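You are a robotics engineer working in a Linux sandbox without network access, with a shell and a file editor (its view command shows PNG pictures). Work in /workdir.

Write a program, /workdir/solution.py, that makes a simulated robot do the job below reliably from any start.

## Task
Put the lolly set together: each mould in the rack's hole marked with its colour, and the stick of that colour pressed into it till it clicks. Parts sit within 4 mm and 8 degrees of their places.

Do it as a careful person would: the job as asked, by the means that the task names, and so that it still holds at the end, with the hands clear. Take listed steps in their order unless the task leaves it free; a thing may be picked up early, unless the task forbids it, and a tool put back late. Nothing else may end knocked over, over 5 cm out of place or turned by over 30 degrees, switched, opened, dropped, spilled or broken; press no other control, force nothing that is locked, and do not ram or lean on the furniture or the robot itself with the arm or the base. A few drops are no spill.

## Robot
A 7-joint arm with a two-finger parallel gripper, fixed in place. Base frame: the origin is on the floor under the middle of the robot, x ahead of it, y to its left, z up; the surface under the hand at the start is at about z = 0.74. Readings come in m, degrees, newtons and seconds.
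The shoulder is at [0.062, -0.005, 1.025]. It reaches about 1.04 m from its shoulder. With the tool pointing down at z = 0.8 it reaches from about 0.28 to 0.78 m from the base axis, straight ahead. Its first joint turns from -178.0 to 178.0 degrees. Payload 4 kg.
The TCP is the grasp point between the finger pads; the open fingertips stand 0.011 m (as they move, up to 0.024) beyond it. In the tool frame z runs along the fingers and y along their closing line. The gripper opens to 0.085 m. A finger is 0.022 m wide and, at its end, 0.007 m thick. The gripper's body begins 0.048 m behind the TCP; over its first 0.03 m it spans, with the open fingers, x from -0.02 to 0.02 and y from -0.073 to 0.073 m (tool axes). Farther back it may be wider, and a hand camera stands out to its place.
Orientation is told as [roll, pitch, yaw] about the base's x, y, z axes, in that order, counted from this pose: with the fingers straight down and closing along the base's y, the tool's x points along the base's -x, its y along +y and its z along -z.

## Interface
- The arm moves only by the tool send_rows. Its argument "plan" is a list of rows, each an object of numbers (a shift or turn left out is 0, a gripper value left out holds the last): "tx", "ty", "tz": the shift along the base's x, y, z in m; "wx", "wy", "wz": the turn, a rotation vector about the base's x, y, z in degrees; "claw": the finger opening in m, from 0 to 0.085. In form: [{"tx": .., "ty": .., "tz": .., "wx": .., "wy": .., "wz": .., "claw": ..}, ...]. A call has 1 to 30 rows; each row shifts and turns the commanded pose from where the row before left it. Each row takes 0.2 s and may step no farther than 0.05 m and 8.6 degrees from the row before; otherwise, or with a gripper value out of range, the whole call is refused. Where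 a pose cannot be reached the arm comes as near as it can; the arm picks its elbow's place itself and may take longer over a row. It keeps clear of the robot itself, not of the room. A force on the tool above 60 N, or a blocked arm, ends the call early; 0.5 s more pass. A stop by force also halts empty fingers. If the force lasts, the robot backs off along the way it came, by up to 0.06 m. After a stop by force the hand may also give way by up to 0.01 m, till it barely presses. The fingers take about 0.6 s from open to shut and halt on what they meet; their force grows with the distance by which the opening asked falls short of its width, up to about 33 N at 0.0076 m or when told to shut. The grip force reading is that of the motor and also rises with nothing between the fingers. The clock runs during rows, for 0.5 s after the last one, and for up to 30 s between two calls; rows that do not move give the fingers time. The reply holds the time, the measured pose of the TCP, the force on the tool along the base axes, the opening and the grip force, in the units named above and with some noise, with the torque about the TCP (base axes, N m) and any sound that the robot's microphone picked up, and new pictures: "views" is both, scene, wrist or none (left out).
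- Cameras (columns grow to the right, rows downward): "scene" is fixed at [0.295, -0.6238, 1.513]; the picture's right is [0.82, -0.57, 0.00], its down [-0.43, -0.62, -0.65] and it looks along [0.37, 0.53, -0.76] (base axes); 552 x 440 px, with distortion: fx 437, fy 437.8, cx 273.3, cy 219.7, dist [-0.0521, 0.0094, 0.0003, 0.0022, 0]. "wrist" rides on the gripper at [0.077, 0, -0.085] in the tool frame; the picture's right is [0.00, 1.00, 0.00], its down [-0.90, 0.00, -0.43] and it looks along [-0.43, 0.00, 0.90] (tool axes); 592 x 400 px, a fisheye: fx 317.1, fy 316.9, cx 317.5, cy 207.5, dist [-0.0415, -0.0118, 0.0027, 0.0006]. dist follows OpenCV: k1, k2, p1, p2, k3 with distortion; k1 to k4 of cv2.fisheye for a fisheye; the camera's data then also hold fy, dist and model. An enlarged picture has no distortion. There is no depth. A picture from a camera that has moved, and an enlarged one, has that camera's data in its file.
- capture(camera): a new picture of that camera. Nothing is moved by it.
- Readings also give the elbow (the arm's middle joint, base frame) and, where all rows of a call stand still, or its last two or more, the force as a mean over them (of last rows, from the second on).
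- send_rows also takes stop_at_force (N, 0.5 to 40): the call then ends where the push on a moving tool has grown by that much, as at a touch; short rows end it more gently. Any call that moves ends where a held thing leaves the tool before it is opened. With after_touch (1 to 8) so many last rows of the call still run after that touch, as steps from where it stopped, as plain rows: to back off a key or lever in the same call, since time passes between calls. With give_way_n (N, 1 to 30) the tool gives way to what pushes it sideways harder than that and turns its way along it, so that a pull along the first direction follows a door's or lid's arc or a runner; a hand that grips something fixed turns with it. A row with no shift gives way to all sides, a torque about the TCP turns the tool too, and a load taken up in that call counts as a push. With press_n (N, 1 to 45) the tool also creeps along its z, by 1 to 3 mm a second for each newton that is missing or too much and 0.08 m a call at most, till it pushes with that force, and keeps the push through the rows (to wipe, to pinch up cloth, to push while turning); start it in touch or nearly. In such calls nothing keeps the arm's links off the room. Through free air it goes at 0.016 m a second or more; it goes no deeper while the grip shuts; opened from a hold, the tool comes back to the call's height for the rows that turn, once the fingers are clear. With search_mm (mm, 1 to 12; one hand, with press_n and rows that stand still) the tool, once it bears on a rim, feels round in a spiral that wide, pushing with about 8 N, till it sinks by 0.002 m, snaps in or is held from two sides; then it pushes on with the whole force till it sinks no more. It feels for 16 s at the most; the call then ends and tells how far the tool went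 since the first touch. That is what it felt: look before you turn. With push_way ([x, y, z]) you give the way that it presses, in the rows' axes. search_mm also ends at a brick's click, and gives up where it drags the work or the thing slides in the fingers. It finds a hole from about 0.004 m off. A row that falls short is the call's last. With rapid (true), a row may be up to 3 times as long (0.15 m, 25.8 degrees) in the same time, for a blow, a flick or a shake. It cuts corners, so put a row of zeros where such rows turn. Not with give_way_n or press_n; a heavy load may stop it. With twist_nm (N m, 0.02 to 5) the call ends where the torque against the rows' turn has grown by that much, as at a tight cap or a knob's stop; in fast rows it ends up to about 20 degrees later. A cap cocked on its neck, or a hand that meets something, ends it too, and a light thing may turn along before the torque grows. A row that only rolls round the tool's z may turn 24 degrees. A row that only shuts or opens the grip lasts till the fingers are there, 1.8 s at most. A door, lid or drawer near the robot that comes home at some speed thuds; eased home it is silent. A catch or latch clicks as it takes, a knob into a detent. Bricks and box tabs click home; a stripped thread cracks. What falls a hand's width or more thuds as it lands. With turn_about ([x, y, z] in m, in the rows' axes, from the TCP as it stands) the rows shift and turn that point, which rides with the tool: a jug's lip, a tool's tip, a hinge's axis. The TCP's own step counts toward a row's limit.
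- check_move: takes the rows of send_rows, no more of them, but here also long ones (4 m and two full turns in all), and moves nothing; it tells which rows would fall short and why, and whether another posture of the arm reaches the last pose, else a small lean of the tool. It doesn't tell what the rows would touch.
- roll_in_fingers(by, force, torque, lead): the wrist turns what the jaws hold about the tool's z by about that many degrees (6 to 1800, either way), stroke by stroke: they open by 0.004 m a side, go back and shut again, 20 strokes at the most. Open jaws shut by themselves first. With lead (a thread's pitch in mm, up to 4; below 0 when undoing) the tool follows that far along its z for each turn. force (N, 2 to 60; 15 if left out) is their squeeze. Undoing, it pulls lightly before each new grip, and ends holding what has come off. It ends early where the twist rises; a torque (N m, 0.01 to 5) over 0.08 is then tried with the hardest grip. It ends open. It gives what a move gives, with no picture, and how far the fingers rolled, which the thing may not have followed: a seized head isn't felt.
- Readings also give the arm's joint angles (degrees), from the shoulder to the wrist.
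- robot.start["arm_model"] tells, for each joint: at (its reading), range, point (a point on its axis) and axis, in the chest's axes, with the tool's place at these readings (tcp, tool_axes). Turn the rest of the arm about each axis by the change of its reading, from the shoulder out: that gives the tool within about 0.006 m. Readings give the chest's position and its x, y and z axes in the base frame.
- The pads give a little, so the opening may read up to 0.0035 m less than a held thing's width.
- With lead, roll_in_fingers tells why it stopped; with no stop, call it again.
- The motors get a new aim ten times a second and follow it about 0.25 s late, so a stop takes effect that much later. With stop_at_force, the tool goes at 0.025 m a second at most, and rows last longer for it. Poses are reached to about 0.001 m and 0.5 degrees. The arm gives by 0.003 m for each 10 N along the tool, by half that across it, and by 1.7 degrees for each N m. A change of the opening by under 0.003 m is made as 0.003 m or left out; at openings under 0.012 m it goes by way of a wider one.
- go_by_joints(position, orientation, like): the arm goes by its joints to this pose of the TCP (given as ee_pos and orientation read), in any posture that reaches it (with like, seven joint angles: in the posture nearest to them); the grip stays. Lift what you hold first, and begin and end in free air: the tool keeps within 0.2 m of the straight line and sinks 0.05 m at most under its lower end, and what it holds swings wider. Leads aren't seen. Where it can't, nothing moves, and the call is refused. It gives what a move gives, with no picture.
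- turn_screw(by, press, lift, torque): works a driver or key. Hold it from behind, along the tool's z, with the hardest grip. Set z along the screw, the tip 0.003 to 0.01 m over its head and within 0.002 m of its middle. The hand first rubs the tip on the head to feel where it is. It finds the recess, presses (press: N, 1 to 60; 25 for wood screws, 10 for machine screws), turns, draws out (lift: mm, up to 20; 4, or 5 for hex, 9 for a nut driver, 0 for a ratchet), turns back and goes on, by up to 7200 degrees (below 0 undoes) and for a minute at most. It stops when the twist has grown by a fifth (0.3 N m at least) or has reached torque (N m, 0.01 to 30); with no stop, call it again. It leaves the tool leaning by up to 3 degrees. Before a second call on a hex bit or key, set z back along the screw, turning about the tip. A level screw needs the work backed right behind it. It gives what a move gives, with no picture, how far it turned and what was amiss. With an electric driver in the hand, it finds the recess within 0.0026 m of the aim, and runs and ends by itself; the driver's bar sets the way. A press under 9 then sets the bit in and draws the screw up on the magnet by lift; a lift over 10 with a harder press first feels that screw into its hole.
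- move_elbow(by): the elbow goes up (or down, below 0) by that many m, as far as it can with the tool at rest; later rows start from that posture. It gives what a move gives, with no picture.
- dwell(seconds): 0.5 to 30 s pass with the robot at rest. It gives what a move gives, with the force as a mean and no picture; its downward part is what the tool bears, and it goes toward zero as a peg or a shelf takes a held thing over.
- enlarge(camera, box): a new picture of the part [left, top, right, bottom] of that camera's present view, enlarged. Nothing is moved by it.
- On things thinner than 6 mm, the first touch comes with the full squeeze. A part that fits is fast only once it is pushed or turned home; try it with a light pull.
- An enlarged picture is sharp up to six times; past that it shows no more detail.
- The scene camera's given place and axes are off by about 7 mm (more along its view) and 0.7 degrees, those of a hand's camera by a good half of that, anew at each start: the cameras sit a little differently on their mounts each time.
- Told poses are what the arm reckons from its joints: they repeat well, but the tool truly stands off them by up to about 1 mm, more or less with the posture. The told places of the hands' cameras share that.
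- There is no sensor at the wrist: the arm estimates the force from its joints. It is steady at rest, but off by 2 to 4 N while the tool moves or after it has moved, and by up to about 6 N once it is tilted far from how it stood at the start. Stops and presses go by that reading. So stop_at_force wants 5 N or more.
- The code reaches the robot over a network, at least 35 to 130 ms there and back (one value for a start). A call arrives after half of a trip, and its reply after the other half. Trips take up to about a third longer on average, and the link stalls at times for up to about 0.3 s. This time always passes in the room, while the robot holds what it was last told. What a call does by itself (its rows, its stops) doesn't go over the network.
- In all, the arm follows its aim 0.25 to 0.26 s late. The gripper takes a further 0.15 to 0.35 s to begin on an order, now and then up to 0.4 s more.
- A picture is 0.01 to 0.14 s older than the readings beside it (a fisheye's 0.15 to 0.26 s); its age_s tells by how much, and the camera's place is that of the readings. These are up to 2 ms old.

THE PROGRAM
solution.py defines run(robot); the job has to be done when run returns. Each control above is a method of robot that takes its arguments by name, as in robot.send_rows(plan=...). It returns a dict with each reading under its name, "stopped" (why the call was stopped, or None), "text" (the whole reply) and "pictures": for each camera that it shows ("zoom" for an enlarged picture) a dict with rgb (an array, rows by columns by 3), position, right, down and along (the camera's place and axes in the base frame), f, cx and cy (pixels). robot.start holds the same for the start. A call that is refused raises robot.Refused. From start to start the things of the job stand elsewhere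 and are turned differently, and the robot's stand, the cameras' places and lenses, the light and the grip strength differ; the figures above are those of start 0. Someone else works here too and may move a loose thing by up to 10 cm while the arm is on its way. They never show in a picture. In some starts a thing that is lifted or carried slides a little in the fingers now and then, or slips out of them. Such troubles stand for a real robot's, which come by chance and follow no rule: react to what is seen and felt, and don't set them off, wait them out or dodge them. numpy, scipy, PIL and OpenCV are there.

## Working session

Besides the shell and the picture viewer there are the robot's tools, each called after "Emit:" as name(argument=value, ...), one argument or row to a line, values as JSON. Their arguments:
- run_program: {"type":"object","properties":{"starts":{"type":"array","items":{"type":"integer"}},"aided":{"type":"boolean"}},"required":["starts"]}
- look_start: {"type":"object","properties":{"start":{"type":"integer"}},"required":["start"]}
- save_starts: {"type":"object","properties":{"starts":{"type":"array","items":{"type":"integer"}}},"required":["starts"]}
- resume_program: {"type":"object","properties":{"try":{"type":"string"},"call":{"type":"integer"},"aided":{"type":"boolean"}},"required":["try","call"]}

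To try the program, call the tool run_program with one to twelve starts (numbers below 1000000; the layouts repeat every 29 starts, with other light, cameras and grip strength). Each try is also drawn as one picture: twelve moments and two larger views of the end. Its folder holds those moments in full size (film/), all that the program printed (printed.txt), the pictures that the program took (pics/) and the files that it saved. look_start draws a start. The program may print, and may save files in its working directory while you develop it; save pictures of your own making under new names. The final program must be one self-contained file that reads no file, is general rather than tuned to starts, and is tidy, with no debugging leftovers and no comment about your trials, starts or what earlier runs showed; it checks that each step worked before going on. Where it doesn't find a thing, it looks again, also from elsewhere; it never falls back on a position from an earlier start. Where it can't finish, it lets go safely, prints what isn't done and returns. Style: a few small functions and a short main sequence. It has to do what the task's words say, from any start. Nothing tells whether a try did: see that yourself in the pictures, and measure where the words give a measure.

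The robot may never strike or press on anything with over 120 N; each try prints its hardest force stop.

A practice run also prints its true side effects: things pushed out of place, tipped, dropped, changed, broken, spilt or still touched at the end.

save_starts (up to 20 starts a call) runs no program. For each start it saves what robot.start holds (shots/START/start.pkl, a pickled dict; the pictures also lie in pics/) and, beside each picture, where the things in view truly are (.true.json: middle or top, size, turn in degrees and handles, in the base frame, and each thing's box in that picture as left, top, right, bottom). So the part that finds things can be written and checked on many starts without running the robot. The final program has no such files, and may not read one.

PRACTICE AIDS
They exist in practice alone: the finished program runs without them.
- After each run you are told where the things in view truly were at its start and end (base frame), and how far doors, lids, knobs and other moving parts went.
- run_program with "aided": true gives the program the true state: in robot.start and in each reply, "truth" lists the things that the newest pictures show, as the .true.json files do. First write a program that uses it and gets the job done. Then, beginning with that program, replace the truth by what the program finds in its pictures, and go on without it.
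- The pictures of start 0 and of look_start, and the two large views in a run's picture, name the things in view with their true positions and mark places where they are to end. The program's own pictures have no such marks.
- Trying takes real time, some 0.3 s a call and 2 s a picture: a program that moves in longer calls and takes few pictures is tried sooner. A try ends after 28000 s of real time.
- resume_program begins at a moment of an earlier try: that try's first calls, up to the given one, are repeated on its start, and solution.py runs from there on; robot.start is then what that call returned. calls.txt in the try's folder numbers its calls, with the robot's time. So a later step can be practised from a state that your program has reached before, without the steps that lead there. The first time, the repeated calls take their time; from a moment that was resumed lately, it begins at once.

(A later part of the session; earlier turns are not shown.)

```bash
cd /workdir; cat src/05_debug.py src/10_shapes.py src/15_hand.py src/20_views.py src/30_fixtures.py
```

```text
import time, pickle  #D
def log(*a):  #D
    with open("log.txt", "a") as f, np.printoptions(precision=4, suppress=True, linewidth=250): print(*[np.round(np.array(x, float), 2) if isinstance(x, tuple) else x for x in a], file=f)  #D
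def extra(r):  #D
    known = ("time_s", "ee_pos", "orientation", "wrist_force", "wrist_torque", "gripper_", "joint", "elbow", "chest", "truth", "mean force", "mean torque", "picture")  #D
    return " | ".join(l[:400] for l in r["text"].split("\n") if l.strip() and not l.startswith(known))  #D
KEPT = [0]  #D
def keep(arm, view):  #D
    KEPT[0] += 1; log("  view", KEPT[0])  #D
    pickle.dump(dict(pic=view.picture, tcp=arm.tcp, axes=arm.axes, width=arm.width, mount=arm.camera.mount, cast=arm.camera.cast, poses=[f.pose for f in arm.scene.fixtures],  #D
                     parts=[(p.colour, p.kind, p.centre, p.axis) for p in arm.scene.parts.values()], held=arm.held and (arm.held.colour, arm.held.kind, arm.held.centre, arm.held.axis), truth=arm.reading.get("truth")), open(f"view{KEPT[0]:03}.pkl", "wb"))  #D
from collections import namedtuple
from functools import lru_cache
from itertools import product

import cv2
import numpy as np
from scipy.optimize import least_squares
from scipy.spatial import ConvexHull
from scipy.spatial.transform import Rotation

COLOURS = ("yellow", "green", "orange", "pink", "purple")
UP = np.array([0.0, 0.0, 1.0])
TABLE = 0.74
WOOD = np.array([0.25, -0.35])  # the table's log(red / green) and log(blue / green)


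def unit(v):
    return v / np.linalg.norm(v, axis=-1, keepdims=True)


def spin(rotvec):
    return Rotation.from_rotvec(rotvec).as_matrix()


def heading(angle):
    return np.stack([np.cos(angle), np.sin(angle), 0 * np.asarray(angle)], axis=-1)


def across(axis):
    """Two unit vectors at right angles to an axis; the first is level."""
    side = heading(np.arctan2(axis[1], axis[0]) + np.pi / 2)
    return side, np.cross(axis, side)


def outside(gaps):
    """The signed distance from a box-like solid, given the signed distance along each of its axes."""
    return np.sqrt(np.sum(np.maximum(gaps, 0) ** 2, axis=-1)) + np.minimum(gaps.max(-1), 0)


def ring_edges(centre, radius, count, axes=np.eye(3)):
    """Points and tangents round a circle in the plane of the first two axes."""
    angles = np.arange(count) * 2 * np.pi / count
    return np.hstack([centre + radius * heading(angles) @ axes.T, heading(angles + np.pi / 2) @ axes.T])


def line_edges(corners, step):
    """Points and tangents along the straight lines from corner to corner."""
    rows = []
    for a, b in zip(corners, corners[1:]):
        count = max(2, int(np.linalg.norm(b - a) / step))
        rows += [np.r_[a + t * (b - a), unit(b - a)] for t in (np.arange(count) + 0.5) / count]
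    return np.array(rows)


def frame_edges(centre, a, b, step):
    return line_edges(centre + np.array([a + b, a - b, -a - b, b - a, a + b]), step)
def fingertip(opening):
    """How far the fingertips stand beyond the TCP."""
    return np.interp(opening, [0.0, 0.018, 0.045, 0.065, 0.085], [0.0245, 0.0245, 0.0222, 0.018, 0.011])


def balls_along(a, b, radius, spacing):
    count = int(np.linalg.norm(np.subtract(b, a)) / spacing) + 2
    return [[*p, radius] for p in np.linspace(a, b, count)]


@lru_cache
def hand_balls(opening):
    """The hand as balls (x, y, z, radius) in the tool frame."""
    tip, pad = fingertip(opening), opening / 2
    elbow = [np.interp(opening, [0, 0.045, 0.085], v) for v in ([0.057, 0.064, 0.064], [-0.066, -0.078, -0.090])]
    finger = [[x, pad + y, tip, 0] for x in (-0.011, 0.011) for y in (0, 0.007)]
    for x in (-0.0075, -0.0025, 0.0025, 0.0075):
        finger += balls_along([x, pad + 0.0035, tip - 0.0035], [x, pad + 0.0035, tip - 0.036], 0.0035, 0.006)
    for x in (-0.005, 0.005):
        finger += balls_along([x, pad + 0.009, tip - 0.011], [x, pad + 0.009, tip - 0.036], 0.005, 0.008)
    for x in (-0.007, 0.007):
        finger += balls_along([x, pad + 0.020, tip - 0.049], [x, *elbow], 0.0085, 0.011)
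    for x in (-0.013, 0.013):
        finger += balls_along([x, pad + 0.007, tip - 0.045], [x, 0.013, -0.080], 0.0075, 0.011)
    body = [[x, y, -0.061, 0.013] for x in (-0.008, 0.008) for y in (-0.012, 0.012)]
    body += [[0, y, -0.087, 0.028] for y in (-0.017, 0.017)]
    body += balls_along([0, 0, -0.115], [0, 0, -0.31], 0.041, 0.025)
    body += [[0.082, 0, -0.102, 0.023], [0.055, 0, -0.115, 0.014], [-0.042, 0, -0.095, 0.022], [-0.042, 0, -0.113, 0.022]]
    body += balls_along([0.059, -0.03, -0.155], [0.059, 0.03, -0.155], 0.025, 0.02)
    return np.vstack([finger, np.array(finger) * [1, -1, 1, 1], body])
FINGERTIPS = np.array([0.0, 0.022, 0.116])  # in the hand camera's axes


def chroma(rgb):
    log = np.log(rgb + 4.0)
    return np.stack([log[..., 0] - log[..., 1], log[..., 2] - log[..., 1]], axis=-1)


class Camera:
    """What is learnt of a camera: its shift from its told place, its turn about the fingertips, and its colour cast."""

    def __init__(self, picture):
        self.mount = np.zeros(6)
        rgb = cv2.blur(picture["rgb"].astype(np.float32), (5, 5))
        tints = chroma(rgb[rgb.max(2) > 60])
        tints = tints[tints[:, 0] - tints[:, 1] > 0.3]
        wood = np.median(tints, axis=0)
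        for reach in (0.2, 0.1, 0.1):
            wood = np.median(tints[np.linalg.norm(tints - wood, axis=1) < reach], axis=0)
        self.cast = (wood - WOOD).astype(np.float32)


class View:
    """A picture and the geometry of its camera."""

    def __init__(self, picture, camera, hand=None):
        self.picture, self.camera = picture, camera
        self.told_axes = np.column_stack([picture[k] for k in ("right", "down", "along")])
        self.focal = np.array([picture["f"], picture.get("fy", picture["f"])])
        self.middle = np.array([picture["cx"], picture["cy"]])
        self.fisheye = picture.get("model") == "fisheye"
        self.dist = np.array(picture.get("dist", np.zeros(5)), float)
        self.rgb = cv2.GaussianBlur(picture["rgb"].astype(np.float32), (0, 0), 0.7)
        self.size = np.array(self.rgb.shape[1::-1])
        self.masks = colour_masks(self.rgb, camera.cast)
        self.frame = np.pad(np.ones(self.size[::-1] - 6, np.float32), 3)
        if self.fisheye:
            rows, cols = np.indices(self.frame.shape)
            self.frame[np.hypot(cols - self.middle[0], rows - self.middle[1]) > self.focal[0]] = 0
        self.open = self.frame if hand is None else self.frame * (1 - self.cover(hand))

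    def cover(self, balls):
        """An image that is 1 where these balls (x, y, z, radius) appear."""
        origin, axes = self.place()
        image, circle = np.zeros(self.frame.shape, np.uint8), heading(np.arange(12) * np.pi / 6)[:, :2]
        for ball in balls[(balls[:, :3] - origin) @ axes[:, 2] > 0.03]:
            outline = ball[:3] + (ball[3] + 0.0015) * circle @ np.array(across(unit(ball[:3] - origin)))
            cv2.fillConvexPoly(image, np.round(self.project(outline)).astype(np.int32), 1)
        return image.astype(np.float32)

    def place(self):
        mount = self.camera.mount
        axes = self.told_axes @ spin(mount[3:])
        return self.picture["position"] + self.told_axes @ (mount[:3] + FINGERTIPS) - axes @ FINGERTIPS, axes

    def project(self, points):
        origin, axes = self.place()
        q = (points - origin) @ axes
        rho = np.hypot(q[..., 0], q[..., 1]) + 1e-12
        angle = np.minimum(np.arctan2(rho, q[..., 2]), 1.3)
        k = self.dist
        if self.fisheye:
            t = angle * angle
            xy = q[..., :2] * (angle * (1 + t * (k[0] + t * (k[1] + t * (k[2] + t * k[3])))) / rho)[..., None]
        else:
            t = np.tan(angle) ** 2
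            xy = q[..., :2] * (np.tan(angle) * (1 + t * (k[0] + t * k[1])) / rho)[..., None]
        return xy * self.focal + self.middle

    def rays(self, pixels):
        matrix = np.array([[self.focal[0], 0, self.middle[0]], [0, self.focal[1], self.middle[1]], [0, 0, 1]])
        undistort = cv2.fisheye.undistortPoints if self.fisheye else cv2.undistortPoints
        xy = undistort(np.asarray(pixels, float).reshape(-1, 1, 2), matrix, self.dist).reshape(-1, 2)
        return unit(np.c_[xy, np.ones(len(xy))]) @ self.place()[1].T

    def on_level(self, pixels, z):
        origin, rays = self.place()[0], self.rays(pixels)
        return origin + rays * ((z - origin[2]) / np.minimum(rays[:, 2:], -0.05))

    def sample(self, image, pixels):
        """The image's values at these pixels; zero outside the picture."""
        flat = pixels.reshape(-1, 2).astype(np.float32)
        padded = np.resize(flat, (-(-len(flat) // 1024), 1024, 2))
        values = cv2.remap(image, padded, None, cv2.INTER_LINEAR)
        return values.reshape(-1, *image.shape[2:])[:len(flat)].reshape(*pixels.shape[:-1], *image.shape[2:])


def colour_masks(rgb, cast):
    """For each colour an image that is 1 on that colour, 0 off it and a half on its outline."""
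    red, blue = np.moveaxis(chroma(rgb) - cast, -1, 0)
    lit = (rgb.max(2) - 22) / 60
    margins = {
        "yellow": ((-0.84 - blue) / 2.5, red + 0.04, 0.40 - red),
        "green": (-0.05 - red, (-0.42 - blue) / 2),
        "orange": (red - 0.42, (-0.2 - blue) / 2, (red - 0.5 * blue - 0.78) / 1.5),
        "pink": (red - 0.36, blue + 0.17, 0.8 * red - 0.25 - blue, red + blue - 0.27),
        "purple": ((red + blue - 0.37) / 2, blue - 0.8 * red + 0.25, red - 0.12),
    }
    return {c: cv2.morphologyEx(np.clip(0.5 + 3 * np.minimum.reduce([*m, lit]), 0, 1), cv2.MORPH_OPEN, np.ones((3, 3)))
            for c, m in margins.items()}


def blobs(mask, least):
    """The middles of a mask's patches of at least so many pixels."""
    _, _, stats, middles = cv2.connectedComponentsWithStats((mask > 0.5).astype(np.uint8))
    return middles[1:][stats[1:, cv2.CC_STAT_AREA] >= least]
class Box:
    """A solid box: its middle, its half sizes and its axes as columns."""

    def __init__(self, middle, half, axes=np.eye(3)):
        self.middle, self.half, self.axes = np.array(middle), np.array(half), axes

    def extent(self):
        return self.middle, np.abs(self.axes) @ self.half

    def distance(self, points):
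        return outside(np.abs((points - self.middle) @ self.axes) - self.half)

    def hit(self, origin, rays):
        """How far along each ray the box begins; infinite where the ray misses it."""
        start, steps = (origin - self.middle) @ self.axes, rays @ self.axes + 1e-12
        ends = np.stack([(-self.half - start) / steps, (self.half - start) / steps])
        near, far = ends.min(0).max(-1), ends.max(0).min(-1)
        return np.where((near <= far) & (far > 0), near, np.inf)


class Fixture:
    """A thing that stands flat on the table at a pose (x, y, turn). In its own axes it has edges to be seen,
    solid boxes, holes, and for each colour a printed patch with some points in it."""

    def __init__(self, edges, boxes, holes=None, patches=None, marks=None):
        self.edges, self.own_boxes, self.holes = np.vstack(edges), boxes, holes
        self.own_patches, self.marks, self.pose = patches, marks, None

    def world(self, points, pose=None):
        x, y, turn = self.pose if pose is None else pose
        return points @ spin(turn * UP).T + [x, y, 0]

    def placed(self, box):
        return Box(self.world(box.middle), box.half, spin(self.pose[2] * UP) @ box.axes)

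    def boxes(self):
        return [] if self.pose is None else [self.placed(box) for box in self.own_boxes]

    def patches(self, colour):
        return [] if self.pose is None or not self.own_patches else [self.placed(self.own_patches[COLOURS.index(colour)])]


def make_rack():
    x, y = np.eye(3)[:2]
    holes = np.array([[0.066 * i, 0, 0.784] for i in range(-2, 3)])
    labels = holes - 0.031 * y
    edges = [ring_edges(h, 0.01815, 28) for h in holes] + [frame_edges(c, 0.0276 * x, 0.0083 * y, 0.006) for c in labels]
    edges.append(frame_edges(holes[2] - 0.007 * y, 0.172 * x, 0.035 * y, 0.008))
    boxes = [Box([0, -0.007, 0.762], [0.172, 0.035, 0.022]), Box([0, 0, 0.743], [0.172, 0.036, 0.003])]
    marks = labels[:, None] + np.array([u * x + v * y for u in (-0.024, 0, 0.024) for v in (-0.005, 0.005)])
    return Fixture(edges, boxes, holes, [Box(c, [0.030, 0.0105, 0.0005]) for c in labels], marks)


def make_drainer():
    x, y = np.eye(3)[:2]
    holes = np.array([[0.078 * i, 0, 0.804] for i in range(-2, 3)])
    edges = [ring_edges(h, 0.009, 20) for h in holes] + [frame_edges(holes[2], 0.185 * x, 0.03 * y, 0.008)]
    boxes = [Box([0, 0, 0.800], [0.185, 0.03, 0.004])] + [Box([u, 0, 0.768], [0.005, 0.03, 0.028]) for u in (-0.18, 0.18)]
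    return Fixture(edges, boxes, holes)


def make_leaflet():
    axes = spin(np.radians([60, 0, 0]))
    x, y, face = axes.T
    foot = np.array([0, -0.0965, TABLE])
    dots = np.array([foot + (0.102 + 0.0355 * i) * x + 0.067 * y for i in range(-2, 3)])
    edges = [ring_edges(d, 0.0125, 16, axes) for d in dots] + [frame_edges(foot + 0.151 * y, 0.2115 * x, 0.15 * y, 0.01)]
    marks = dots[:, None] + ring_edges(0, 0.008, 6, axes)[:, :3]
    sheet = Box(foot + 0.153 * y, [0.215, 0.155, 0.001], axes)
    return Fixture(edges, [Box(sheet.middle - 0.085 * face, [0.212, 0.153, 0.085], axes)], None, [sheet] * 5, marks)


def make_finger(side):
    """The outline of an open finger's end as the hand camera sees it, in the tool's axes."""
    lines = [[(11, 49.5, 0), (11, 49.5, 9.5)], [(11, 49, 10), (11, 43.5, 10)], [(9, 42.5, 10), (-9, 42.5, 10)], [(-11, 42.5, 8), (-11, 42.5, -20)]]
    finger = Fixture([line_edges(0.001 * np.array(line) * [1, side, 1], 0.0008) for line in lines], [])
    finger.pose = np.zeros(3)
    return finger


def find_by_marks(fixture, views):
    """The pose at which the fixture's five coloured marks fall best on their colours, and the share that do."""
    turns = np.radians(np.arange(0, 360, 2.0))
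    turned = np.einsum("tij,cmj->tcmi", spin(turns[:, None] * UP), fixture.marks)
    best, most = None, 0.0
    for view in views:
        for i, colour in enumerate(COLOURS):
            seen = blobs(cv2.dilate(view.masks[colour], np.ones((3, 3))), 20)
            for spot in view.on_level(seen, fixture.marks[i, :, 2].mean()) if len(seen) else []:
                origins = (spot - turned[:, i].mean(1)) * [1, 1, 0]
                pixels = view.project(origins[:, None, None] + turned)
                share = np.mean([view.sample(view.masks[c], pixels[:, k]).mean(1) for k, c in enumerate(COLOURS)], 0)
                if share.max() > most:
                    most, best = share.max(), np.r_[origins[share.argmax(), :2], turns[share.argmax()]]
    return best, most


def find_by_edges(fixture, views, middle, cell=0.002, half=220):
    """The pose near `middle` at which the edges seen at the height of the fixture's top match its own best."""
    steps = np.arange(-half, half + 1) * cell
    grid = np.stack([*np.meshgrid(steps + middle[0], steps + middle[1]), np.full((len(steps),) * 2, fixture.edges[0, 2])], -1)
    field, count = np.zeros((*grid.shape[:2], 2), np.float32), np.full(grid.shape[:2], 1.0, np.float32)
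    for view in views:
        pixels = view.project(grid)
        usable = cv2.erode(view.sample(view.open, pixels), np.ones((5, 5)))
        top = np.log(view.sample(view.rgb, pixels).sum(2) + 30)
        slope = cv2.Sobel(top, -1, 1, 0) + 1j * cv2.Sobel(top, -1, 0, 1)
        doubled = usable * slope ** 2 / (np.abs(slope) ** 2 + 0.15 ** 2)
        field += np.dstack([doubled.real, doubled.imag])
        count += usable
    field = cv2.GaussianBlur(field / count[..., None], (0, 0), 0.8)
    best, most, reach = None, -np.inf, int(np.abs(fixture.edges[:, :2]).max() / cell) + 6
    for turn in np.radians(np.arange(0, 180, 1.5)):
        cells = np.round(fixture.world(fixture.edges[:, :3], (0, 0, turn))[:, :2] / cell).astype(int) + reach
        angle = 2 * (np.arctan2(fixture.edges[:, 4], fixture.edges[:, 3]) + turn) + np.pi
        pattern = np.zeros((2 * reach + 1, 2 * reach + 1, 2), np.float32)
        pattern[cells[:, 1], cells[:, 0]] = np.c_[np.cos(angle), np.sin(angle)] / len(cells)
        _, score, _, (col, row) = cv2.minMaxLoc(cv2.matchTemplate(field, pattern, cv2.TM_CCORR))
        if score > most:
            most, best = score, np.r_[grid[row + reach, col + reach, :2], turn]
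    return best, most


def match_edges(fixture, view, reach):
    """Pair the fixture's edge points with edges in the picture, which may lie up to `reach` m off as a whole."""
    points = fixture.world(fixture.edges[:, :3])
    tangents = fixture.edges[:, 3:] @ spin(fixture.pose[2] * UP).T
    pixels = view.project(points)
    normals = unit(view.project(points + 1e-4 * tangents) - pixels + 1e-12) @ [[0, 1], [-1, 0]]
    keep = view.sample(view.open, pixels) > 0.99
    if keep.sum() < 30:
        return None
    pixels, normals = pixels[keep], normals[keep]
    scale = view.focal[0] / np.linalg.norm(points[keep] - view.place()[0], axis=1).mean()

    def contrast(at):
        return np.linalg.norm(view.sample(view.rgb, at + 0.7 * normals) - view.sample(view.rgb, at - 0.7 * normals), axis=-1)

    line = np.arange(-reach, reach + 1e-9, 0.001) * scale
    shifts = np.stack(np.meshgrid(line, line), -1).reshape(-1, 1, 2)
    pixels = pixels + shifts[np.sqrt(np.minimum(contrast(pixels + shifts), 40)).sum(1).argmax()]
    offsets = np.linspace(-1, 1, 25) * max(2.0, 0.0015 * scale)
    profile = contrast(pixels + offsets[:, None, None] * normals)
    peak = profile.argmax(0)
    good = (profile.max(0) > 7) & (peak > 0) & (peak < len(offsets) - 1)
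    found = pixels + offsets[peak, None] * normals
    return view, np.flatnonzero(keep)[good], found[good], normals[good] / scale, keep.sum()


def fit_fixtures(fixtures, views, reaches=(0.008, 0.003, 0.001), poses=True, shift=False, turn=False):
    """Refine the fixtures' poses, the camera's shift or its turn. Gives each fixture's share of edges met."""
    camera = views[0].camera
    free = np.repeat([poses] * len(fixtures) + [shift, turn], 3)

    def misses(step):
        x = start.copy()
        x[free] += step
        for fixture, pose in zip(fixtures, x.reshape(-1, 3)):
            fixture.pose = pose
        camera.mount = x[-6:]
        return [np.sum((view.project(fixtures[i].world(fixtures[i].edges[which, :3])) - found) * normals, 1)
                for i, (view, which, found, normals, _) in pairs]

    for reach in reaches:
        pairs = [(i, m) for i, f in enumerate(fixtures) for v in views if (m := match_edges(f, v, reach))]
        start = np.concatenate([f.pose for f in fixtures] + [camera.mount])
        left = misses(least_squares(lambda step: np.concatenate(misses(step) + [0.02 * step]), np.zeros(free.sum()),
                                    loss="cauchy" if reach < 0.005 else "soft_l1", f_scale=0.0005, x_scale=0.001, max_nfev=20).x)
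    met = np.zeros((len(fixtures), 2))
    for (i, pair), miss in zip(pairs, left):
        met[i] += np.sum(np.abs(miss) < 0.0008), pair[-1]
    return met[:, 0] / np.maximum(met[:, 1], 1)


def fit_fingers(views, tcp, axes):
    """Find the hand camera's shift from the open fingers. The last view was taken with the tool at this pose."""
    last = views[-1].picture
    picture = {**last, **{k: np.dot(last[k], axes) for k in ("right", "down", "along")},
               "position": (last["position"] - tcp) @ axes, "rgb": np.mean([v.picture["rgb"] for v in views], axis=0)}
    return fit_fixtures([make_finger(-1), make_finger(1)], [View(picture, views[-1].camera)], (0.012, 0.005, 0.002, 0.001), poses=False, shift=True)
```

```bash
cd /workdir; cat src/40_parts.py src/50_joints.py
```

```text
# Convex pieces as (place along the axis, radius). The axis points the way that is down in the finished set.
PROFILES = {
    "mould": [[(-0.039, 0.0197), (0.037, 0.0143), (0.039, 0.0123)]],
    "stick": [[(-0.049, 0.006), (-0.047, 0.0082), (-0.0137, 0.0082)], [(-0.0137, 0.0235), (-0.0104, 0.0235)],
              [(-0.0104, 0.0165), (-0.0065, 0.0165), (-0.0035, 0.015)], [(-0.0035, 0.004), (0.045, 0.004), (0.049, 0.002)]],
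}

SEAT = {"mould": 0.785, "stick": 0.8136}  # heights of the parts' middles in the finished set
SLOPE = {"mould": -0.071, "stick": 0.466}  # of the axis of a part that lies on the table


class Part:
    """A mould or a stick at one pose."""

    def __init__(self, colour, kind, centre, axis):
        self.colour, self.kind, self.centre, self.axis = colour, kind, np.array(centre, float), unit(np.array(axis, float))
        self.name = f"{colour} {kind}"

    def at(self, centre, axis):
        return Part(self.colour, self.kind, centre, axis)

    def rings(self, count=32):
        """For each convex piece, the points on its circles."""
        circle = heading(np.arange(count) * 2 * np.pi / count)[:, :2] @ np.array(across(self.axis))
        return [np.vstack([self.centre + s * self.axis + r * circle for s, r in piece]) for piece in PROFILES[self.kind]]

    def extent(self):
        return self.centre, np.full(3, 0.05)

    def distance(self, points):
        along = (points - self.centre) @ self.axis
        off = np.sqrt(np.maximum(np.sum((points - self.centre) ** 2, axis=-1) - along ** 2, 0))
        return np.min([outside(np.stack([np.maximum(s[0] - along, along - s[-1]), off - np.interp(along, s, r)], -1))
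                       for s, r in (np.transpose(piece) for piece in PROFILES[self.kind])], axis=0)

    def moved(self, shift, turn):
        return self.at(shift + turn @ self.centre, turn @ self.axis)

    def near(self, other, distance, degrees):
        return np.linalg.norm(self.centre - other.centre) < distance and self.axis @ other.axis > np.cos(np.radians(degrees))

    def resting(self):
        """The same, raised or lowered till it touches the table."""
        return self.at(self.centre + (TABLE - np.vstack(self.rings())[:, 2].min()) * UP, self.axis)


class Window:
    """The square of a view round a point, redrawn in cells of one size: where it shows a colour, and where that
    tells something about a part there."""

    def __init__(self, view, middle, colour, fixtures, twin=None, cell=0.001, reach=0.07):
        self.origin, self.cell, self.half = view.place()[0], cell, int(reach / cell)
        self.range = np.linalg.norm(middle - self.origin)
        self.axes = np.column_stack([*across(unit(middle - self.origin)), unit(middle - self.origin)])
        steps = np.arange(-self.half, self.half + 1) * cell
        grid = middle + np.stack(np.meshgrid(steps, steps), -1) @ self.axes[:, :2].T
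        pixels, rays = view.project(grid), unit(grid - self.origin)
        self.seen = np.clip(3 * view.sample(view.masks[colour], pixels) - 1, 0, 1)
        hidden = np.any([view.sample(view.open, pixels) < 0.5, view.sample(view.rgb, pixels).max(-1) < 30]
                        + [view.sample(view.masks[c], pixels) > 0.5 for c in COLOURS if c != colour]
                        + [box.hit(self.origin, rays) < self.range for f in fixtures for box in f.boxes()], axis=0)
        shared = self.draw(twin) > 0 if twin else np.zeros_like(hidden)
        for patch in (p for f in fixtures for p in f.patches(colour)):
            shared |= np.isfinite(patch.hit(self.origin, rays))
        hidden, shared = (cv2.dilate(m.astype(np.float32), np.ones((2 * round(0.002 / cell) + 1,) * 2)) for m in (hidden, shared))
        self.weight = view.sample(view.frame, pixels) * (1 - self.seen * shared) * (1 - (1 - self.seen) * hidden)
        self.sharpness = min(1.0, view.focal[0] / self.range / 1500)

    def cells(self, points):
        q = (points - self.origin) @ self.axes
        return q[..., :2] / np.maximum(q[..., 2:], 0.01) * (self.range / self.cell) + self.half

    def draw(self, part, fine=4):
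        size = 2 * self.half + 1
        image = np.zeros((size * fine, size * fine), np.uint8)
        for ring in part.rings():
            corners = np.round(((self.cells(ring) + 0.5) * fine - 0.5) * 16).astype(np.int32)
            cv2.fillConvexPoly(image, cv2.convexHull(corners), 255, shift=4)
        return cv2.resize(image, (size, size), interpolation=cv2.INTER_AREA).astype(np.float32) / 255


def windows_on(views, middle, colour, fixtures, twin=None, most=5, **sizes):
    """Windows on a point from the nearest views that have it in sight."""
    around = middle + 0.025 * np.vstack([np.eye(3), -np.eye(3)])
    worth = [v.sample(v.open, v.project(around)).mean() * v.focal[0] / np.linalg.norm(middle - v.place()[0]) for v in views]
    return [Window(views[i], middle, colour, fixtures, twin, **sizes) for i in np.argsort(worth)[::-1][:most] if worth[i] > 200]


def agreement(part, windows):
    """How well the part's outline matches its colour in the windows (0 to 1), and how much of it they could show."""
    both = either = shown = 0.0
    for window in windows:
        drawn = window.draw(part)
        near = cv2.dilate(drawn, np.ones((2 * round(0.006 / window.cell) + 1,) * 2))
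        both += np.sum(window.weight * np.minimum(drawn, window.seen))
        either += np.sum(window.weight * np.maximum(drawn, window.seen * near))
        shown += np.sum(window.weight * drawn) / max(drawn.sum(), 1)
    return both / max(either, 1), shown


def refine(part, windows, shift_doubt, turn_doubt, axes=np.eye(3), steps=8):
    """Fit a part's outline to the windows. The doubts tell how far it may be expected off, along and about `axes`."""
    basis = np.zeros((6, 5))
    basis[:3, :3], basis[3:, 3:] = 0.001 * np.eye(3), 0.025 * np.column_stack(across(part.axis))
    prior = np.vstack([axes.T @ basis[:3] / np.c_[shift_doubt], axes.T @ basis[3:] / np.radians(np.c_[turn_doubt])])

    def posed(x):
        return part.at(part.centre + basis[:3] @ x, spin(basis[3:] @ x) @ part.axis)

    def misses(x, blur):
        trial = posed(x)
        images = [w.sharpness * cv2.GaussianBlur(w.weight * (w.draw(trial) - w.seen), (0, 0), blur)[::2, ::2] for w in windows]
        return np.concatenate([image.ravel() for image in images] + [prior @ x])

    x = np.zeros(5)
    for blur in np.linspace(3, 1.3, steps):
        miss = misses(x, blur)
        slopes = np.column_stack([(misses(x + 0.3 * blur * e, blur) - misses(x - 0.3 * blur * e, blur)) / (0.6 * blur) for e in np.eye(5)])
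        x -= np.clip(np.linalg.solve(slopes.T @ slopes + 0.02 * np.eye(5), slopes.T @ miss), -2 * blur, 2 * blur)
    return posed(x)


def attitudes(colour, spot, fixtures):
    """The ways in which a part may stand or lie near a spot: on the table, or on or in what stands there."""
    def rested(kind, axis):
        return Part(colour, kind, spot, axis).resting()

    ways = [rested("mould", -UP)]
    for level in heading(np.radians(np.arange(0, 360, 15))):
        ways += [rested("stick", level + slope * UP) for slope in (SLOPE["stick"], 0.1, -0.38)] + [rested("mould", level + SLOPE["mould"] * UP)]
    tops = [f.holes[0, 2] for f in fixtures if f.holes is not None and f.pose is not None and f.boxes()[0].distance(spot) < 0.05]
    if tops:
        ways += [way.at(way.centre + (top - TABLE) * UP, way.axis) for top in tops for way in ways]
        ways += [Part(colour, kind, [*spot[:2], z], -UP) for kind, z in (*SEAT.items(), ("stick", 0.801), ("stick", 0.82))]
    return ways


def search(ways, spot, windows):
    """For each kind, the pose near a spot that explains most of the colour in the windows, with that gain."""
    line = np.arange(-0.04, 0.0401, 0.002)
    shifts = np.stack([*np.meshgrid(line, line), np.zeros((len(line),) * 2)], -1)
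    gains = [np.pad(w.weight * (2 * w.seen - 1), 24) for w in windows]
    moves = [(w.cells(spot + shifts) - w.half + 24).astype(np.float32) for w in windows]
    best = {}
    for part in ways:
        gain = sum(cv2.remap(cv2.matchTemplate(g, w.draw(part, 2), cv2.TM_CCORR), m, None, cv2.INTER_LINEAR)
                   for w, g, m in zip(windows, gains, moves))
        if gain.max() > best.get(part.kind, (0,))[0]:
            best[part.kind] = gain.max(), part.at(part.centre + shifts.reshape(-1, 3)[gain.argmax()], part.axis)
    return sorted(best.values(), key=lambda pair: -pair[0])


def settle(part, windows):
    """Refine a part that is at rest. One that is close to resting freely on the table is taken to do so."""
    tilt = 1.5 if part.kind == "mould" else 6.0
    part = refine(part, windows, [0.02, 0.02, 0.0015], [tilt, tilt, 30])
    for axis in (-UP, unit(part.axis * [1, 1, 0] + 1e-9) + SLOPE[part.kind] * UP):
        if part.near(free := part.at(part.centre, axis).resting(), 0.0025, 4):
            return free
    return part


def colour_spots(colour, views, fixtures):
    """The places above the table where the views show a colour that no print explains, the most seen first."""
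    spots = []
    for view in views:
        seen = blobs(view.masks[colour] * view.open, 25)
        if len(seen):
            origin, rays = view.place()[0], view.rays(seen)
            printed = np.any([np.isfinite(p.hit(origin, rays)) for f in fixtures for p in f.patches(colour)], axis=0)
            spots += [s for s in view.on_level(seen, 0.772)[~printed] if np.hypot(*s[:2]) < 1.15 and np.linalg.norm(s - origin) < 0.8]
    spots, middles = np.reshape(spots, (-1, 3)), []
    while len(spots):
        near = np.linalg.norm(spots[:, None] - spots, axis=-1) < 0.025
        middles.append(spots[near[near.sum(1).argmax()]].mean(0))
        spots = spots[np.linalg.norm(spots - middles[-1], axis=1) > 0.03]
    return middles


def find_parts(colour, views, fixtures, kinds, twin=None):
    """Those of the wanted kinds of one colour that the views show. `twin` is the other part of it, if known."""
    best = None
    for spot in colour_spots(colour, views, fixtures)[:8]:
        windows = windows_on(views, spot, colour, fixtures, twin, cell=0.002, reach=0.1)
        for gain, part in search(attitudes(colour, spot, fixtures), spot, windows)[:1] if windows else []:
            if part.kind in kinds and (best is None or gain > best[0]):
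                best = gain, part
    if best is None:
        return []
    windows = windows_on(views, best[1].centre, colour, fixtures, twin)
    part = settle(best[1], windows)
    part.match = agreement(part, windows)
    return [part] + (find_parts(colour, views, fixtures, [k for k in kinds if k != part.kind], part) if len(kinds) > 1 else [])
SHOULDER = np.array([0.06, 0.0, 1.0248])
UPPER_ARM, FOREARM, HAND = 0.4208, 0.3143, 0.3095
LIMITS = np.array([175, 126, 175, 145, 175, 117, 175])
SWIVELS = np.radians(np.arange(-60, 61, 7.5))
FLANGE = np.diag([-1.0, -1.0, 1.0])
FINGERS_DOWN = np.diag([-1.0, 1.0, -1.0])


def turns(angles, i, j):
    """Rotations by these angles from axis i toward axis j."""
    matrices = np.tile(np.eye(3), (*np.shape(angles), 1, 1))
    matrices[..., i, i] = matrices[..., j, j] = np.cos(angles)
    matrices[..., j, i] = np.sin(angles)
    matrices[..., i, j] = -np.sin(angles)
    return matrices


def forward(joints):
    """The elbow, the wrist, the TCP and the tool's axes at these joint angles."""
    q = np.moveaxis(np.radians(joints), -1, 0)
    upper = turns(q[0], 0, 1) @ turns(q[1], 2, 0)
    fore = upper @ turns(q[2], 1, 0) @ turns(q[3], 2, 0)
    axes = fore @ turns(q[4], 1, 0) @ turns(q[5], 2, 0) @ turns(q[6], 1, 0) @ FLANGE
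    elbow = SHOULDER + UPPER_ARM * upper[..., 2]
    wrist = elbow + FOREARM * fore[..., 2]
    return elbow, wrist, wrist + HAND * axes[..., 2], axes


def postures(tcps, axes):
    """The joint angles that bring the tool to each place: for each, one row per branch and swivel of the elbow."""
    to_wrist = (tcps - HAND * axes[:, 2] - SHOULDER)[:, None]
    span = np.linalg.norm(to_wrist, axis=-1, keepdims=True)
    if span.max() > UPPER_ARM + FOREARM - 0.002 or span.min() < 0.24:
        return None
    line = to_wrist / span
    top = unit(UP - line * line[..., 2:])
    along = (span ** 2 + UPPER_ARM ** 2 - FOREARM ** 2) / (2 * span)
    elbow = along * line + np.sqrt(UPPER_ARM ** 2 - along ** 2) * (np.c_[np.cos(SWIVELS)] * top + np.c_[np.sin(SWIVELS)] * np.cross(line, top))
    branches = []
    for lean in (1, -1):
        q1, q2 = np.arctan2(lean * elbow[..., 1], lean * elbow[..., 0]), lean * np.arccos(elbow[..., 2] / UPPER_ARM)
        upper = turns(q1, 0, 1) @ turns(q2, 2, 0)
        fore = np.einsum("...ji,...j->...i", upper, to_wrist - elbow) / FOREARM
        q3, q4 = -np.arctan2(fore[..., 1], fore[..., 0]), np.arccos(fore[..., 2])
        hand = np.swapaxes(upper @ turns(q3, 1, 0) @ turns(q4, 2, 0), -1, -2) @ axes @ FLANGE
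        for bend in (1, -1):
            q5, q6 = -np.arctan2(bend * hand[..., 1, 2], bend * hand[..., 0, 2]), bend * np.arccos(np.clip(hand[..., 2, 2], -1, 1))
            branches.append(np.stack([q1, q2, q3, q4, q5, q6, -np.arctan2(bend * hand[..., 2, 1], -bend * hand[..., 2, 0])], -1))
    return np.degrees(np.concatenate(branches, axis=1))


def easiest_posture(tcps, axes, coming_from):
    """The cost and the joint angles (a row for each place) of the easiest way to follow a line of places."""
    joints = postures(np.array(tcps), axes)
    if joints is None:
        return np.inf, None
    slack = np.minimum((LIMITS - np.abs(joints)).min(-1), np.minimum(np.abs(joints[..., 5]) - 8, joints[..., 3] - 8)).min(0)
    cost = (10 / np.maximum(slack, 1)) ** 2 + np.tile(SWIVELS, 4) ** 2 + np.abs(joints[0] - coming_from).max(-1) / 300
    cost += (np.abs(joints[..., 2]).max(0) / 120) ** 2 + (np.ptp(joints, axis=0).max(-1) / 60) ** 4
    cost[slack < 3] = np.inf
    return cost.min(), joints[:, cost.argmin()]
```

```bash
cd /workdir; cat src/60_plans.py src/70_arm.py src/80_survey.py
```

```text
SAFE_HEIGHT = 0.84  # above any loose part on the table

Grip = namedtuple("Grip", "part width opening cost")  # the part as it lies in the tool's axes
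Stance = namedtuple("Stance", "cost tcp axes empty loaded joints")  # the ways out without and with the part


class Scene:
    """What is known of the things on the table."""

    def __init__(self):
        self.rack, self.drainer, self.leaflet = self.fixtures = make_rack(), make_drainer(), make_leaflet()
        self.parts, self.clutter, self.used, self.bounds = {}, [], [], None

    def solids(self, *but):
        return [b for f in self.fixtures for b in f.boxes()] + self.clutter + [p for n, p in self.parts.items() if n not in but]

    def mark_bounds(self):
        """Note the area that the robot and the things span: there are no walls within it."""
        points = [SHOULDER + 0.3 * heading(np.arange(12) * np.pi / 6)] + [f.world(f.edges[:, :3]) for f in self.fixtures if f.pose is not None]
        self.used += [p.centre for p in self.parts.values()]
        self.bounds = ConvexHull(np.vstack(points + self.used)[:, :2]).equations

    def beyond(self, points):
        if self.bounds is None:
            return np.zeros(points.shape[:-1])
        return (points[..., :2] @ self.bounds[:, :2].T + self.bounds[:, 2]).max(-1)

    def home(self, part):
        """The part as it stands in the finished set."""
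        hole = self.rack.world(self.rack.holes[COLOURS.index(part.colour)])
        return part.at([*hole[:2], SEAT[part.kind]], -UP)


def gaps(points, radii, solids):
    """The gap from each ball to the nearest solid, up to 0.03 m."""
    radii, gap = np.broadcast_to(radii, points.shape[:-1]), np.full(points.shape[:-1], 0.03)
    low, high = points.reshape(-1, 3).min(0) - 0.08, points.reshape(-1, 3).max(0) + 0.08
    for solid in solids:
        middle, reach = solid.extent()
        if np.all((middle + reach > low) & (middle - reach < high)):
            near = np.all(np.abs(points - middle) < reach + radii[..., None] + 0.03, axis=-1)
            gap[near] = np.minimum(gap[near], solid.distance(points[near]) - radii[near])
    return gap


def risk(gap):
    return np.where(gap > 0.0012, (0.004 / np.maximum(gap, 0.0012)) ** 2, np.inf)


def hand_gaps(opening, tcps, axes, solids):
    """The hand's least gap to the solids and to the table at each pose, with more to spare away from the fingers."""
    balls = hand_balls(opening)
    radii = balls[:, 3] + 0.07 * np.clip(-0.02 - balls[:, 2], 0, 0.15)
    points = tcps[..., None, :] + balls[:, :3] @ np.swapaxes(axes, -1, -2)
    return gaps(points, radii, solids).min(-1), (points[..., 2] - radii).min(-1) - TABLE


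def between(corners, step):
    """Points along the straight lines from corner to corner."""
    return np.vstack([corners[:1]] + [np.linspace(a, b, int(np.abs(b - a).max() / step) + 2)[1:] for a, b in zip(corners, corners[1:])])


def frames(axis, rolls=0.0):
    return np.column_stack([*across(axis), axis]) @ turns(rolls, 0, 1)


@lru_cache
def grips(kind, to_fit):
    """The ways to hold a kind of part. Those `to_fit` leave it free to go into its place."""
    if kind == "mould":
        spots, slants = [(-0.030, 0.015, 0.0385), (-0.027, 0.008, 0.0385)], (0, 12, 24, 36, 48, 60, 75) + (() if to_fit else (90, 120, 150, 180))
    else:
        spots, slants = [(-0.029, 0.011, 0.016), (-0.0295, 0.004, 0.016), (-0.037, 0.003, 0.016)], (0, 15, 30, 45, 55, 62, 70, 78)
        if not to_fit:
            spots += [(-0.012, 0.008, 0.047), (0.018, 0.007, 0.008), (0.036, 0.007, 0.008)]
            slants = (0, 30, 45, 60, 75, 90, 105, 115, 130, 145, 160, 175)
    found = []
    for (place, depth, width), slant, side in product(spots, slants, (1, -1)):
        axis = np.array([side * np.sin(np.radians(slant)), 0, np.cos(np.radians(slant))])
        part = Part("", kind, (fingertip(width) - depth) * UP - place * axis, axis)
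        way_in = np.outer(np.arange(0, -0.06, -0.01), UP)
        cost = risk(hand_gaps(width + 0.014, way_in, np.eye(3), [part])[0].min()) + (place > 0.03 or place < -0.035) * 0.7
        found += [Grip(part, width, width + spare, cost + extra) for spare, extra in ((0.024, 0), (0.011, 0.8)) if np.isfinite(cost) and (slant or side > 0)]
    return found


def way_out(grip, part, tcp, axes, solids):
    """The cost and corners of a way to lift a part: straight up, or first drawn out from under something."""
    points = np.vstack(part.rings(12))
    top = (SAFE_HEIGHT - min(points[:, 2].min(), tcp[2] - 0.025)) * UP
    ways = [[0 * UP, top]]
    if part.axis[2] > -0.8:
        ways += [[0 * UP, 0.002 * UP + slide, top + slide] for far in (0.02, 0.045, 0.08) for slide in far * heading(np.arange(12) * np.pi / 6)]
    least = np.minimum(gaps(points, 0, solids).min(), 0.003) - 0.0007
    for way in ways:
        shifts = between(np.array(way), 0.006)
        if part.axis[2] > -0.8 and gaps(points + shifts[:, None], 0, solids).min() < least:
            continue
        cost = risk(hand_gaps(grip.width, tcp + shifts[::2], axes, solids)[0].min())
        if np.isfinite(cost):
            return cost + 0.3 * (len(way) - 2), tcp + np.array(way)
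    return np.inf, None


def stance(scene, grip, part, coming_from, loaded_first=False, solids=None):
    """The best pose of the hand round a part that it holds with this grip, and the ways from there; or None."""
    solids = scene.solids(part.name) if solids is None else solids
    axes = frames(part.axis, np.radians(np.arange(0, 360, 15))) @ frames(grip.part.axis).T
    tcps = part.centre - axes @ grip.part.centre
    wrists = tcps - HAND * axes[..., 2]
    keep = (axes[:, 2, 2] < -0.15) & (scene.beyond(wrists) < 0.08) & (np.linalg.norm(wrists - SHOULDER, axis=1) < UPPER_ARM + FOREARM)
    axes, tcps = axes[keep], tcps[keep]
    floors = hand_gaps(grip.width, tcps, axes, [])[1] if keep.any() else np.zeros(0)
    options = []
    for tcp, tool, floor in zip(tcps[floors > 0.002], axes[floors > 0.002], floors[floors > 0.002]):
        rise = max(SAFE_HEIGHT - TABLE - floor, 0.06)
        back = -tool[:, 2] * min(rise / -tool[2, 2], 0.11)
        empty = tcp + np.array([0 * UP, -0.04 * tool[:, 2], back, back + (rise - back[2]) * UP])
        ease = easiest_posture([tcp + rise * UP if loaded_first else empty[-1], tcp], tool, coming_from)[0]
        if np.isfinite(ease):
            cost = risk(hand_gaps(grip.opening, between(empty, 0.012), tool, solids)[0].min()) + 0.5 * risk(floor) + tool[2, 2] + 1
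            options.append((cost + ease, cost, tcp, tool, empty))
    best = None
    for bound, cost, tcp, tool, empty in sorted(options, key=lambda option: option[0])[:5]:
        if bound >= (best.cost if best else np.inf):
            break
        lift, loaded = way_out(grip, part, tcp, tool, solids)
        if loaded is not None:
            line = [*loaded[::-1], *empty[1:]] if loaded_first else [*empty[::-1], *loaded[1:]]
            ease, joints = easiest_posture(line, tool, coming_from)
            if cost + lift + ease < (best.cost if best else np.inf) and arm_gap(joints, solids) > 0.02:
                best = Stance(cost + lift + ease, tcp, tool, empty, loaded, joints)
    return best


def follow(old, part, to):
    """A stance, carried along with its part to a pose nearby."""
    turn = spin(np.cross(part.axis, to.axis))
    tcp = to.centre + turn @ (old.tcp - part.centre)
    return old._replace(tcp=tcp, axes=turn @ old.axes, empty=old.empty - old.tcp + tcp, loaded=old.loaded - old.tcp + tcp)


def arm_gap(joints, solids):
    elbow, wrist = forward(joints)[:2]
    points = np.linspace(elbow, wrist, 7)
    return min(gaps(points, 0.05, solids).min(), points[..., 2].min() - TABLE - 0.1)


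def holds(scene, part, to_fit, joints):
    """The grips by which the hand can take a part where it is, each with its stance, the best first."""
    found = [(grip, stance(scene, grip, part, joints)) for grip in grips(part.kind, to_fit)]
    return sorted([(g, s) for g, s in found if s], key=lambda pair: pair[0].cost + pair[1].cost)


def plan_move(scene, options, goals):
    """The cheapest of the holds and goals that go together: (cost, grip, stance at the start, goal), or None."""
    best = None
    for (grip, take), (extra, goal) in product(options[:12], goals):
        if grip.cost + take.cost + extra < (best[0] - 0.5 if best else np.inf):
            put = stance(scene, grip, goal, take.joints[-1], loaded_first=True)
            if put and grip.cost + take.cost + extra + put.cost < (best[0] if best else np.inf):
                best = grip.cost + take.cost + extra + put.cost, grip, take, goal
    return best


def beds(scene, part, joints):
    """Poses on free spots of the table from which the hand can take a part to its place, each with a cost."""
    line = np.arange(-0.7, 0.71, 0.02)
    spots = np.stack([*np.meshgrid(line, line), np.full((len(line),) * 2, TABLE + 0.03)], -1).reshape(-1, 3)
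    things = np.vstack([f.world(f.edges[:, :3]) for f in scene.fixtures if f.pose is not None] + scene.used)
    sides = ConvexHull(things[:, :2]).equations
    spots = spots[(spots[:, :2] @ sides[:, :2].T + sides[:, 2]).max(1) < 0.02]
    reach = np.linalg.norm((spots - SHOULDER)[:, :2], axis=1)
    room = np.min([solid.distance(spots) for solid in scene.solids(part.name)], axis=0)
    costs = (0.06 / np.clip(room, 0.01, 0.1)) ** 2 + 8 * (reach - 0.45) ** 2 + 0.5 * np.linalg.norm(spots - part.centre, axis=1)
    costs[(room < 0.06) | (reach < 0.28)] = np.inf
    slanted = [g for g in grips(part.kind, True) if 0.3 < g.part.axis[2] < 0.6 and g.cost < 1.2]
    found = []
    for _ in range(8):
        i = costs.argmin()
        for turn in np.radians([-85, -55, 55, 85]) if np.isfinite(costs[i]) else []:
            level = spin(turn * UP) @ unit((spots[i] - SHOULDER) * [1, 1, 0])
            bed = part.at(spots[i], level + SLOPE[part.kind] * UP).resting()
            takes = [s.cost for g in slanted if (s := stance(scene, g, bed, joints))]
            found += [(costs[i] + min(takes), bed)] if takes else []
        costs[np.linalg.norm(spots - spots[i], axis=1) < 0.08] = np.inf
    return sorted(found, key=lambda pair: pair[0])[:8]


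def route(scene, start, goal, opening, held=None, floor=SAFE_HEIGHT):
    """Joint angles to pass through so that the arm and what it holds keep clear of everything; or None."""
    solids = scene.solids() + [Box([*SHOULDER[:2], 0.85], [0.06, 0.06, 0.25])]
    load = np.vstack(held.rings(8)) if held else np.zeros((1, 3))

    def margins(joints):
        _, wrist, tcps, axes = forward(joints)
        points = tcps[:, None] + load @ np.swapaxes(axes, -1, -2)
        gap, height = hand_gaps(opening, tcps, axes, solids)
        return np.array([min(gap.min(), gaps(points, 0, solids).min(), arm_gap(joints, solids[:-1])),
                         min(height.min() + TABLE, points[..., 2].min()), -max(scene.beyond(wrist).max(), scene.beyond(tcps).max())])

    least = np.minimum([0.02, floor, -0.08], margins(np.array([start, goal])) - [0.003, 0.004, 0.01])
    dice = np.random.default_rng(0)
    for size in np.r_[0, np.linspace(4, 50, 250)]:
        share, bulge = dice.uniform(0.1, 0.5), dice.normal(size=7) * size * [0.4, 0.7, 0.4, 1, 0.7, 1, 0.7]
        vias = [np.clip(start + t * (goal - start) + bulge, 3 - LIMITS, LIMITS - 3) for t in (share, 1 - share) if size]
        corners = np.array([start, *vias, goal])
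        if corners[:, 3].min() > 5 and all(np.all(margins(between(corners, step)) >= least) for step in (12, 2.5)):
            return between(corners, 60)[1:]
    return None
CAMERA = np.array([0.077, 0.0, -0.085])  # in the tool's axes
OPEN = 0.085


class Setback(Exception):
    """A step did not go as planned."""


class Arm:
    """The robot's moves and pictures, and the part in its hand (in the tool's axes)."""

    def __init__(self, robot, scene):
        self.robot, self.scene, self.held, self.opening = robot, scene, None, OPEN
        self.camera = Camera(robot.start["pictures"]["wrist"])
        self.note(robot.start)

    def note(self, reading):
        self.reading, self.tcp, self.joints = reading, np.array(reading["ee_pos"]), np.array(reading["joint angles"])
        self.axes = Rotation.from_euler("xyz", reading["orientation"], degrees=True).as_matrix() @ FINGERS_DOWN
        self.width = reading["gripper_width"]
        log("   >", reading["time_s"], self.tcp, reading["orientation"], "F", reading["wrist_force"], "w", self.width, reading["gripper_force"], self.joints.round(0), extra(reading))  #D
        return reading["stopped"]

    def send(self, rows, **options):
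        log("  rows", len(rows), options)  #D
        return self.note(self.robot.send_rows(plan=rows, **options))

    def claw(self, opening):
        if opening != self.opening:
            self.opening = opening
            self.send([{"claw": opening}])

    def glide(self, corners, axes=None, step=0.02, **options):
        """Go in straight lines through these places. Gives why it stopped early, if it did."""
        shifts = np.diff(between(np.array([self.tcp, *corners]), step), axis=0)
        turn = Rotation.from_matrix((self.axes if axes is None else axes) @ self.axes.T).as_rotvec(degrees=True)
        split = int(np.linalg.norm(turn) / len(shifts) / 6) + 1
        rows = [dict(zip(("tx", "ty", "tz", "wx", "wy", "wz"), map(float, np.r_[shift, turn / len(shifts)] / split)))
                for shift in shifts for _ in range(split)]
        for first in range(0, len(rows), 30):
            if stopped := self.send(rows[first:first + 30], **options):
                return stopped
        return None

    def travel(self, goal, floor=SAFE_HEIGHT):
        """Go by the joints to a posture, round everything in the way."""
        stops = route(self.scene, self.joints, goal, round(self.width, 3), self.held, floor)
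        if stops is None:
            raise Setback("no free way for the arm")
        for joints in stops:
            _, _, tcp, axes = forward(joints)
            orientation = Rotation.from_matrix(axes @ FINGERS_DOWN).as_euler("xyz", degrees=True)
            log("  go", joints.round(0))  #D
            try:
                stopped = self.note(self.robot.go_by_joints(position=tcp.tolist(), orientation=orientation.tolist(), like=joints.tolist()))
            except self.robot.Refused as refusal:
                stopped = str(refusal)
            if stopped:
                raise Setback(f"the arm stopped on its way: {stopped}")

    def view(self):
        """A picture from the hand at rest."""
        self.send([{"tz": 0.0}], views="wrist")
        balls = hand_balls(round(self.width, 3))
        view = View(self.reading["pictures"]["wrist"], self.camera, np.c_[self.tcp + balls[:, :3] @ self.axes.T, balls[:, 3]])
        keep(self, view)  #D
        return view

    def look(self, target, lean, distance, turn=0, floor=SAFE_HEIGHT):
        """A picture of a place, seen at about `lean` degrees from straight down and `turn` degrees from outward."""
        level = spin(np.radians(turn) * UP) @ unit((target - SHOULDER) * [1, 1, 0])
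        for more, farther in product((0, 8, -8, 16, -16, 25, -25, 35), (0, 0.05, 0.12)):
            sight, ahead = (np.sin(a) * level - np.cos(a) * UP for a in np.radians([lean + more, lean + more + 12]))
            side = np.cross(UP, -level)
            axes = np.column_stack([np.cross(side, ahead), side, ahead])
            tcp = target - (distance + farther) * sight - axes @ CAMERA
            cost, joints = easiest_posture([tcp], axes, self.joints)
            gap, height = hand_gaps(OPEN, tcp, axes, self.scene.solids())
            if cost < 3 and gap > 0.025 and TABLE + height > floor + 0.01 and self.scene.beyond(tcp - HAND * ahead) < 0.08:
                self.travel(joints[0], floor)
                return self.view()
        return None
def table_bearing(picture):
    """The direction in which the coloured things lie, by the scene camera."""
    view = View(picture, Camera(picture))
    spots = view.on_level(np.argwhere(sum(view.masks.values()) > 0.5)[:, ::-1], 0.78) - SHOULDER
    spots = spots[np.abs(np.hypot(spots[:, 0], spots[:, 1]) - 0.6) < 0.3]
    return np.median(np.arctan2(spots[:, 1], spots[:, 0])) if len(spots) else 0.0


def on_table(bearing, reach):
    return (SHOULDER + reach * heading(bearing)) * [1, 1, 0] + 0.77 * UP


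def survey(arm, scene):
    bearing = table_bearing(arm.robot.start["pictures"]["scene"])
    order = 1 if np.arctan2(*(arm.tcp - SHOULDER)[1::-1]) < bearing else -1
    views = [arm.look(on_table(bearing + order * np.radians(d), 0.52), 12, 0.46, floor=1.03) for d in (-33, 0, 33)]
    log("fingers", fit_fingers(views, arm.tcp, arm.axes), arm.camera.mount)  #D
    scene.rack.pose, share = find_by_marks(scene.rack, views)
    log("rack", share, fit_fixtures([scene.rack], views, turn=True), scene.rack.pose)  #D
    middle = scene.rack.world(scene.rack.holes[2])
    bearing, reach = np.arctan2(*(middle - SHOULDER)[1::-1]), np.linalg.norm((middle - SHOULDER)[:2])
    views.append(arm.look(on_table(bearing, reach + 0.16), 33, 0.52, floor=1.03))
    scene.leaflet.pose, share = find_by_marks(scene.leaflet, views)
    log("leaflet", share, fit_fixtures([scene.leaflet], views), scene.leaflet.pose)  #D
    views += [arm.look(on_table(bearing + order * np.radians(d), reach - 0.02), -6, 0.36, floor=0.9) for d in (30, 0, -30)]
    scene.drainer.pose, share = find_by_edges(scene.drainer, views, on_table(bearing, reach - 0.1))
    log("drainer", share, fit_fixtures(scene.fixtures, views, turn=True), [f.pose for f in scene.fixtures], arm.camera.mount)  #D
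    for colour in COLOURS:
        for part in find_parts(colour, views, scene.fixtures, ["mould", "stick"]):
            scene.parts[part.name] = part
            log(part.name, part.centre, part.axis, part.match)  #D
    scene.mark_bounds()
    return views
```

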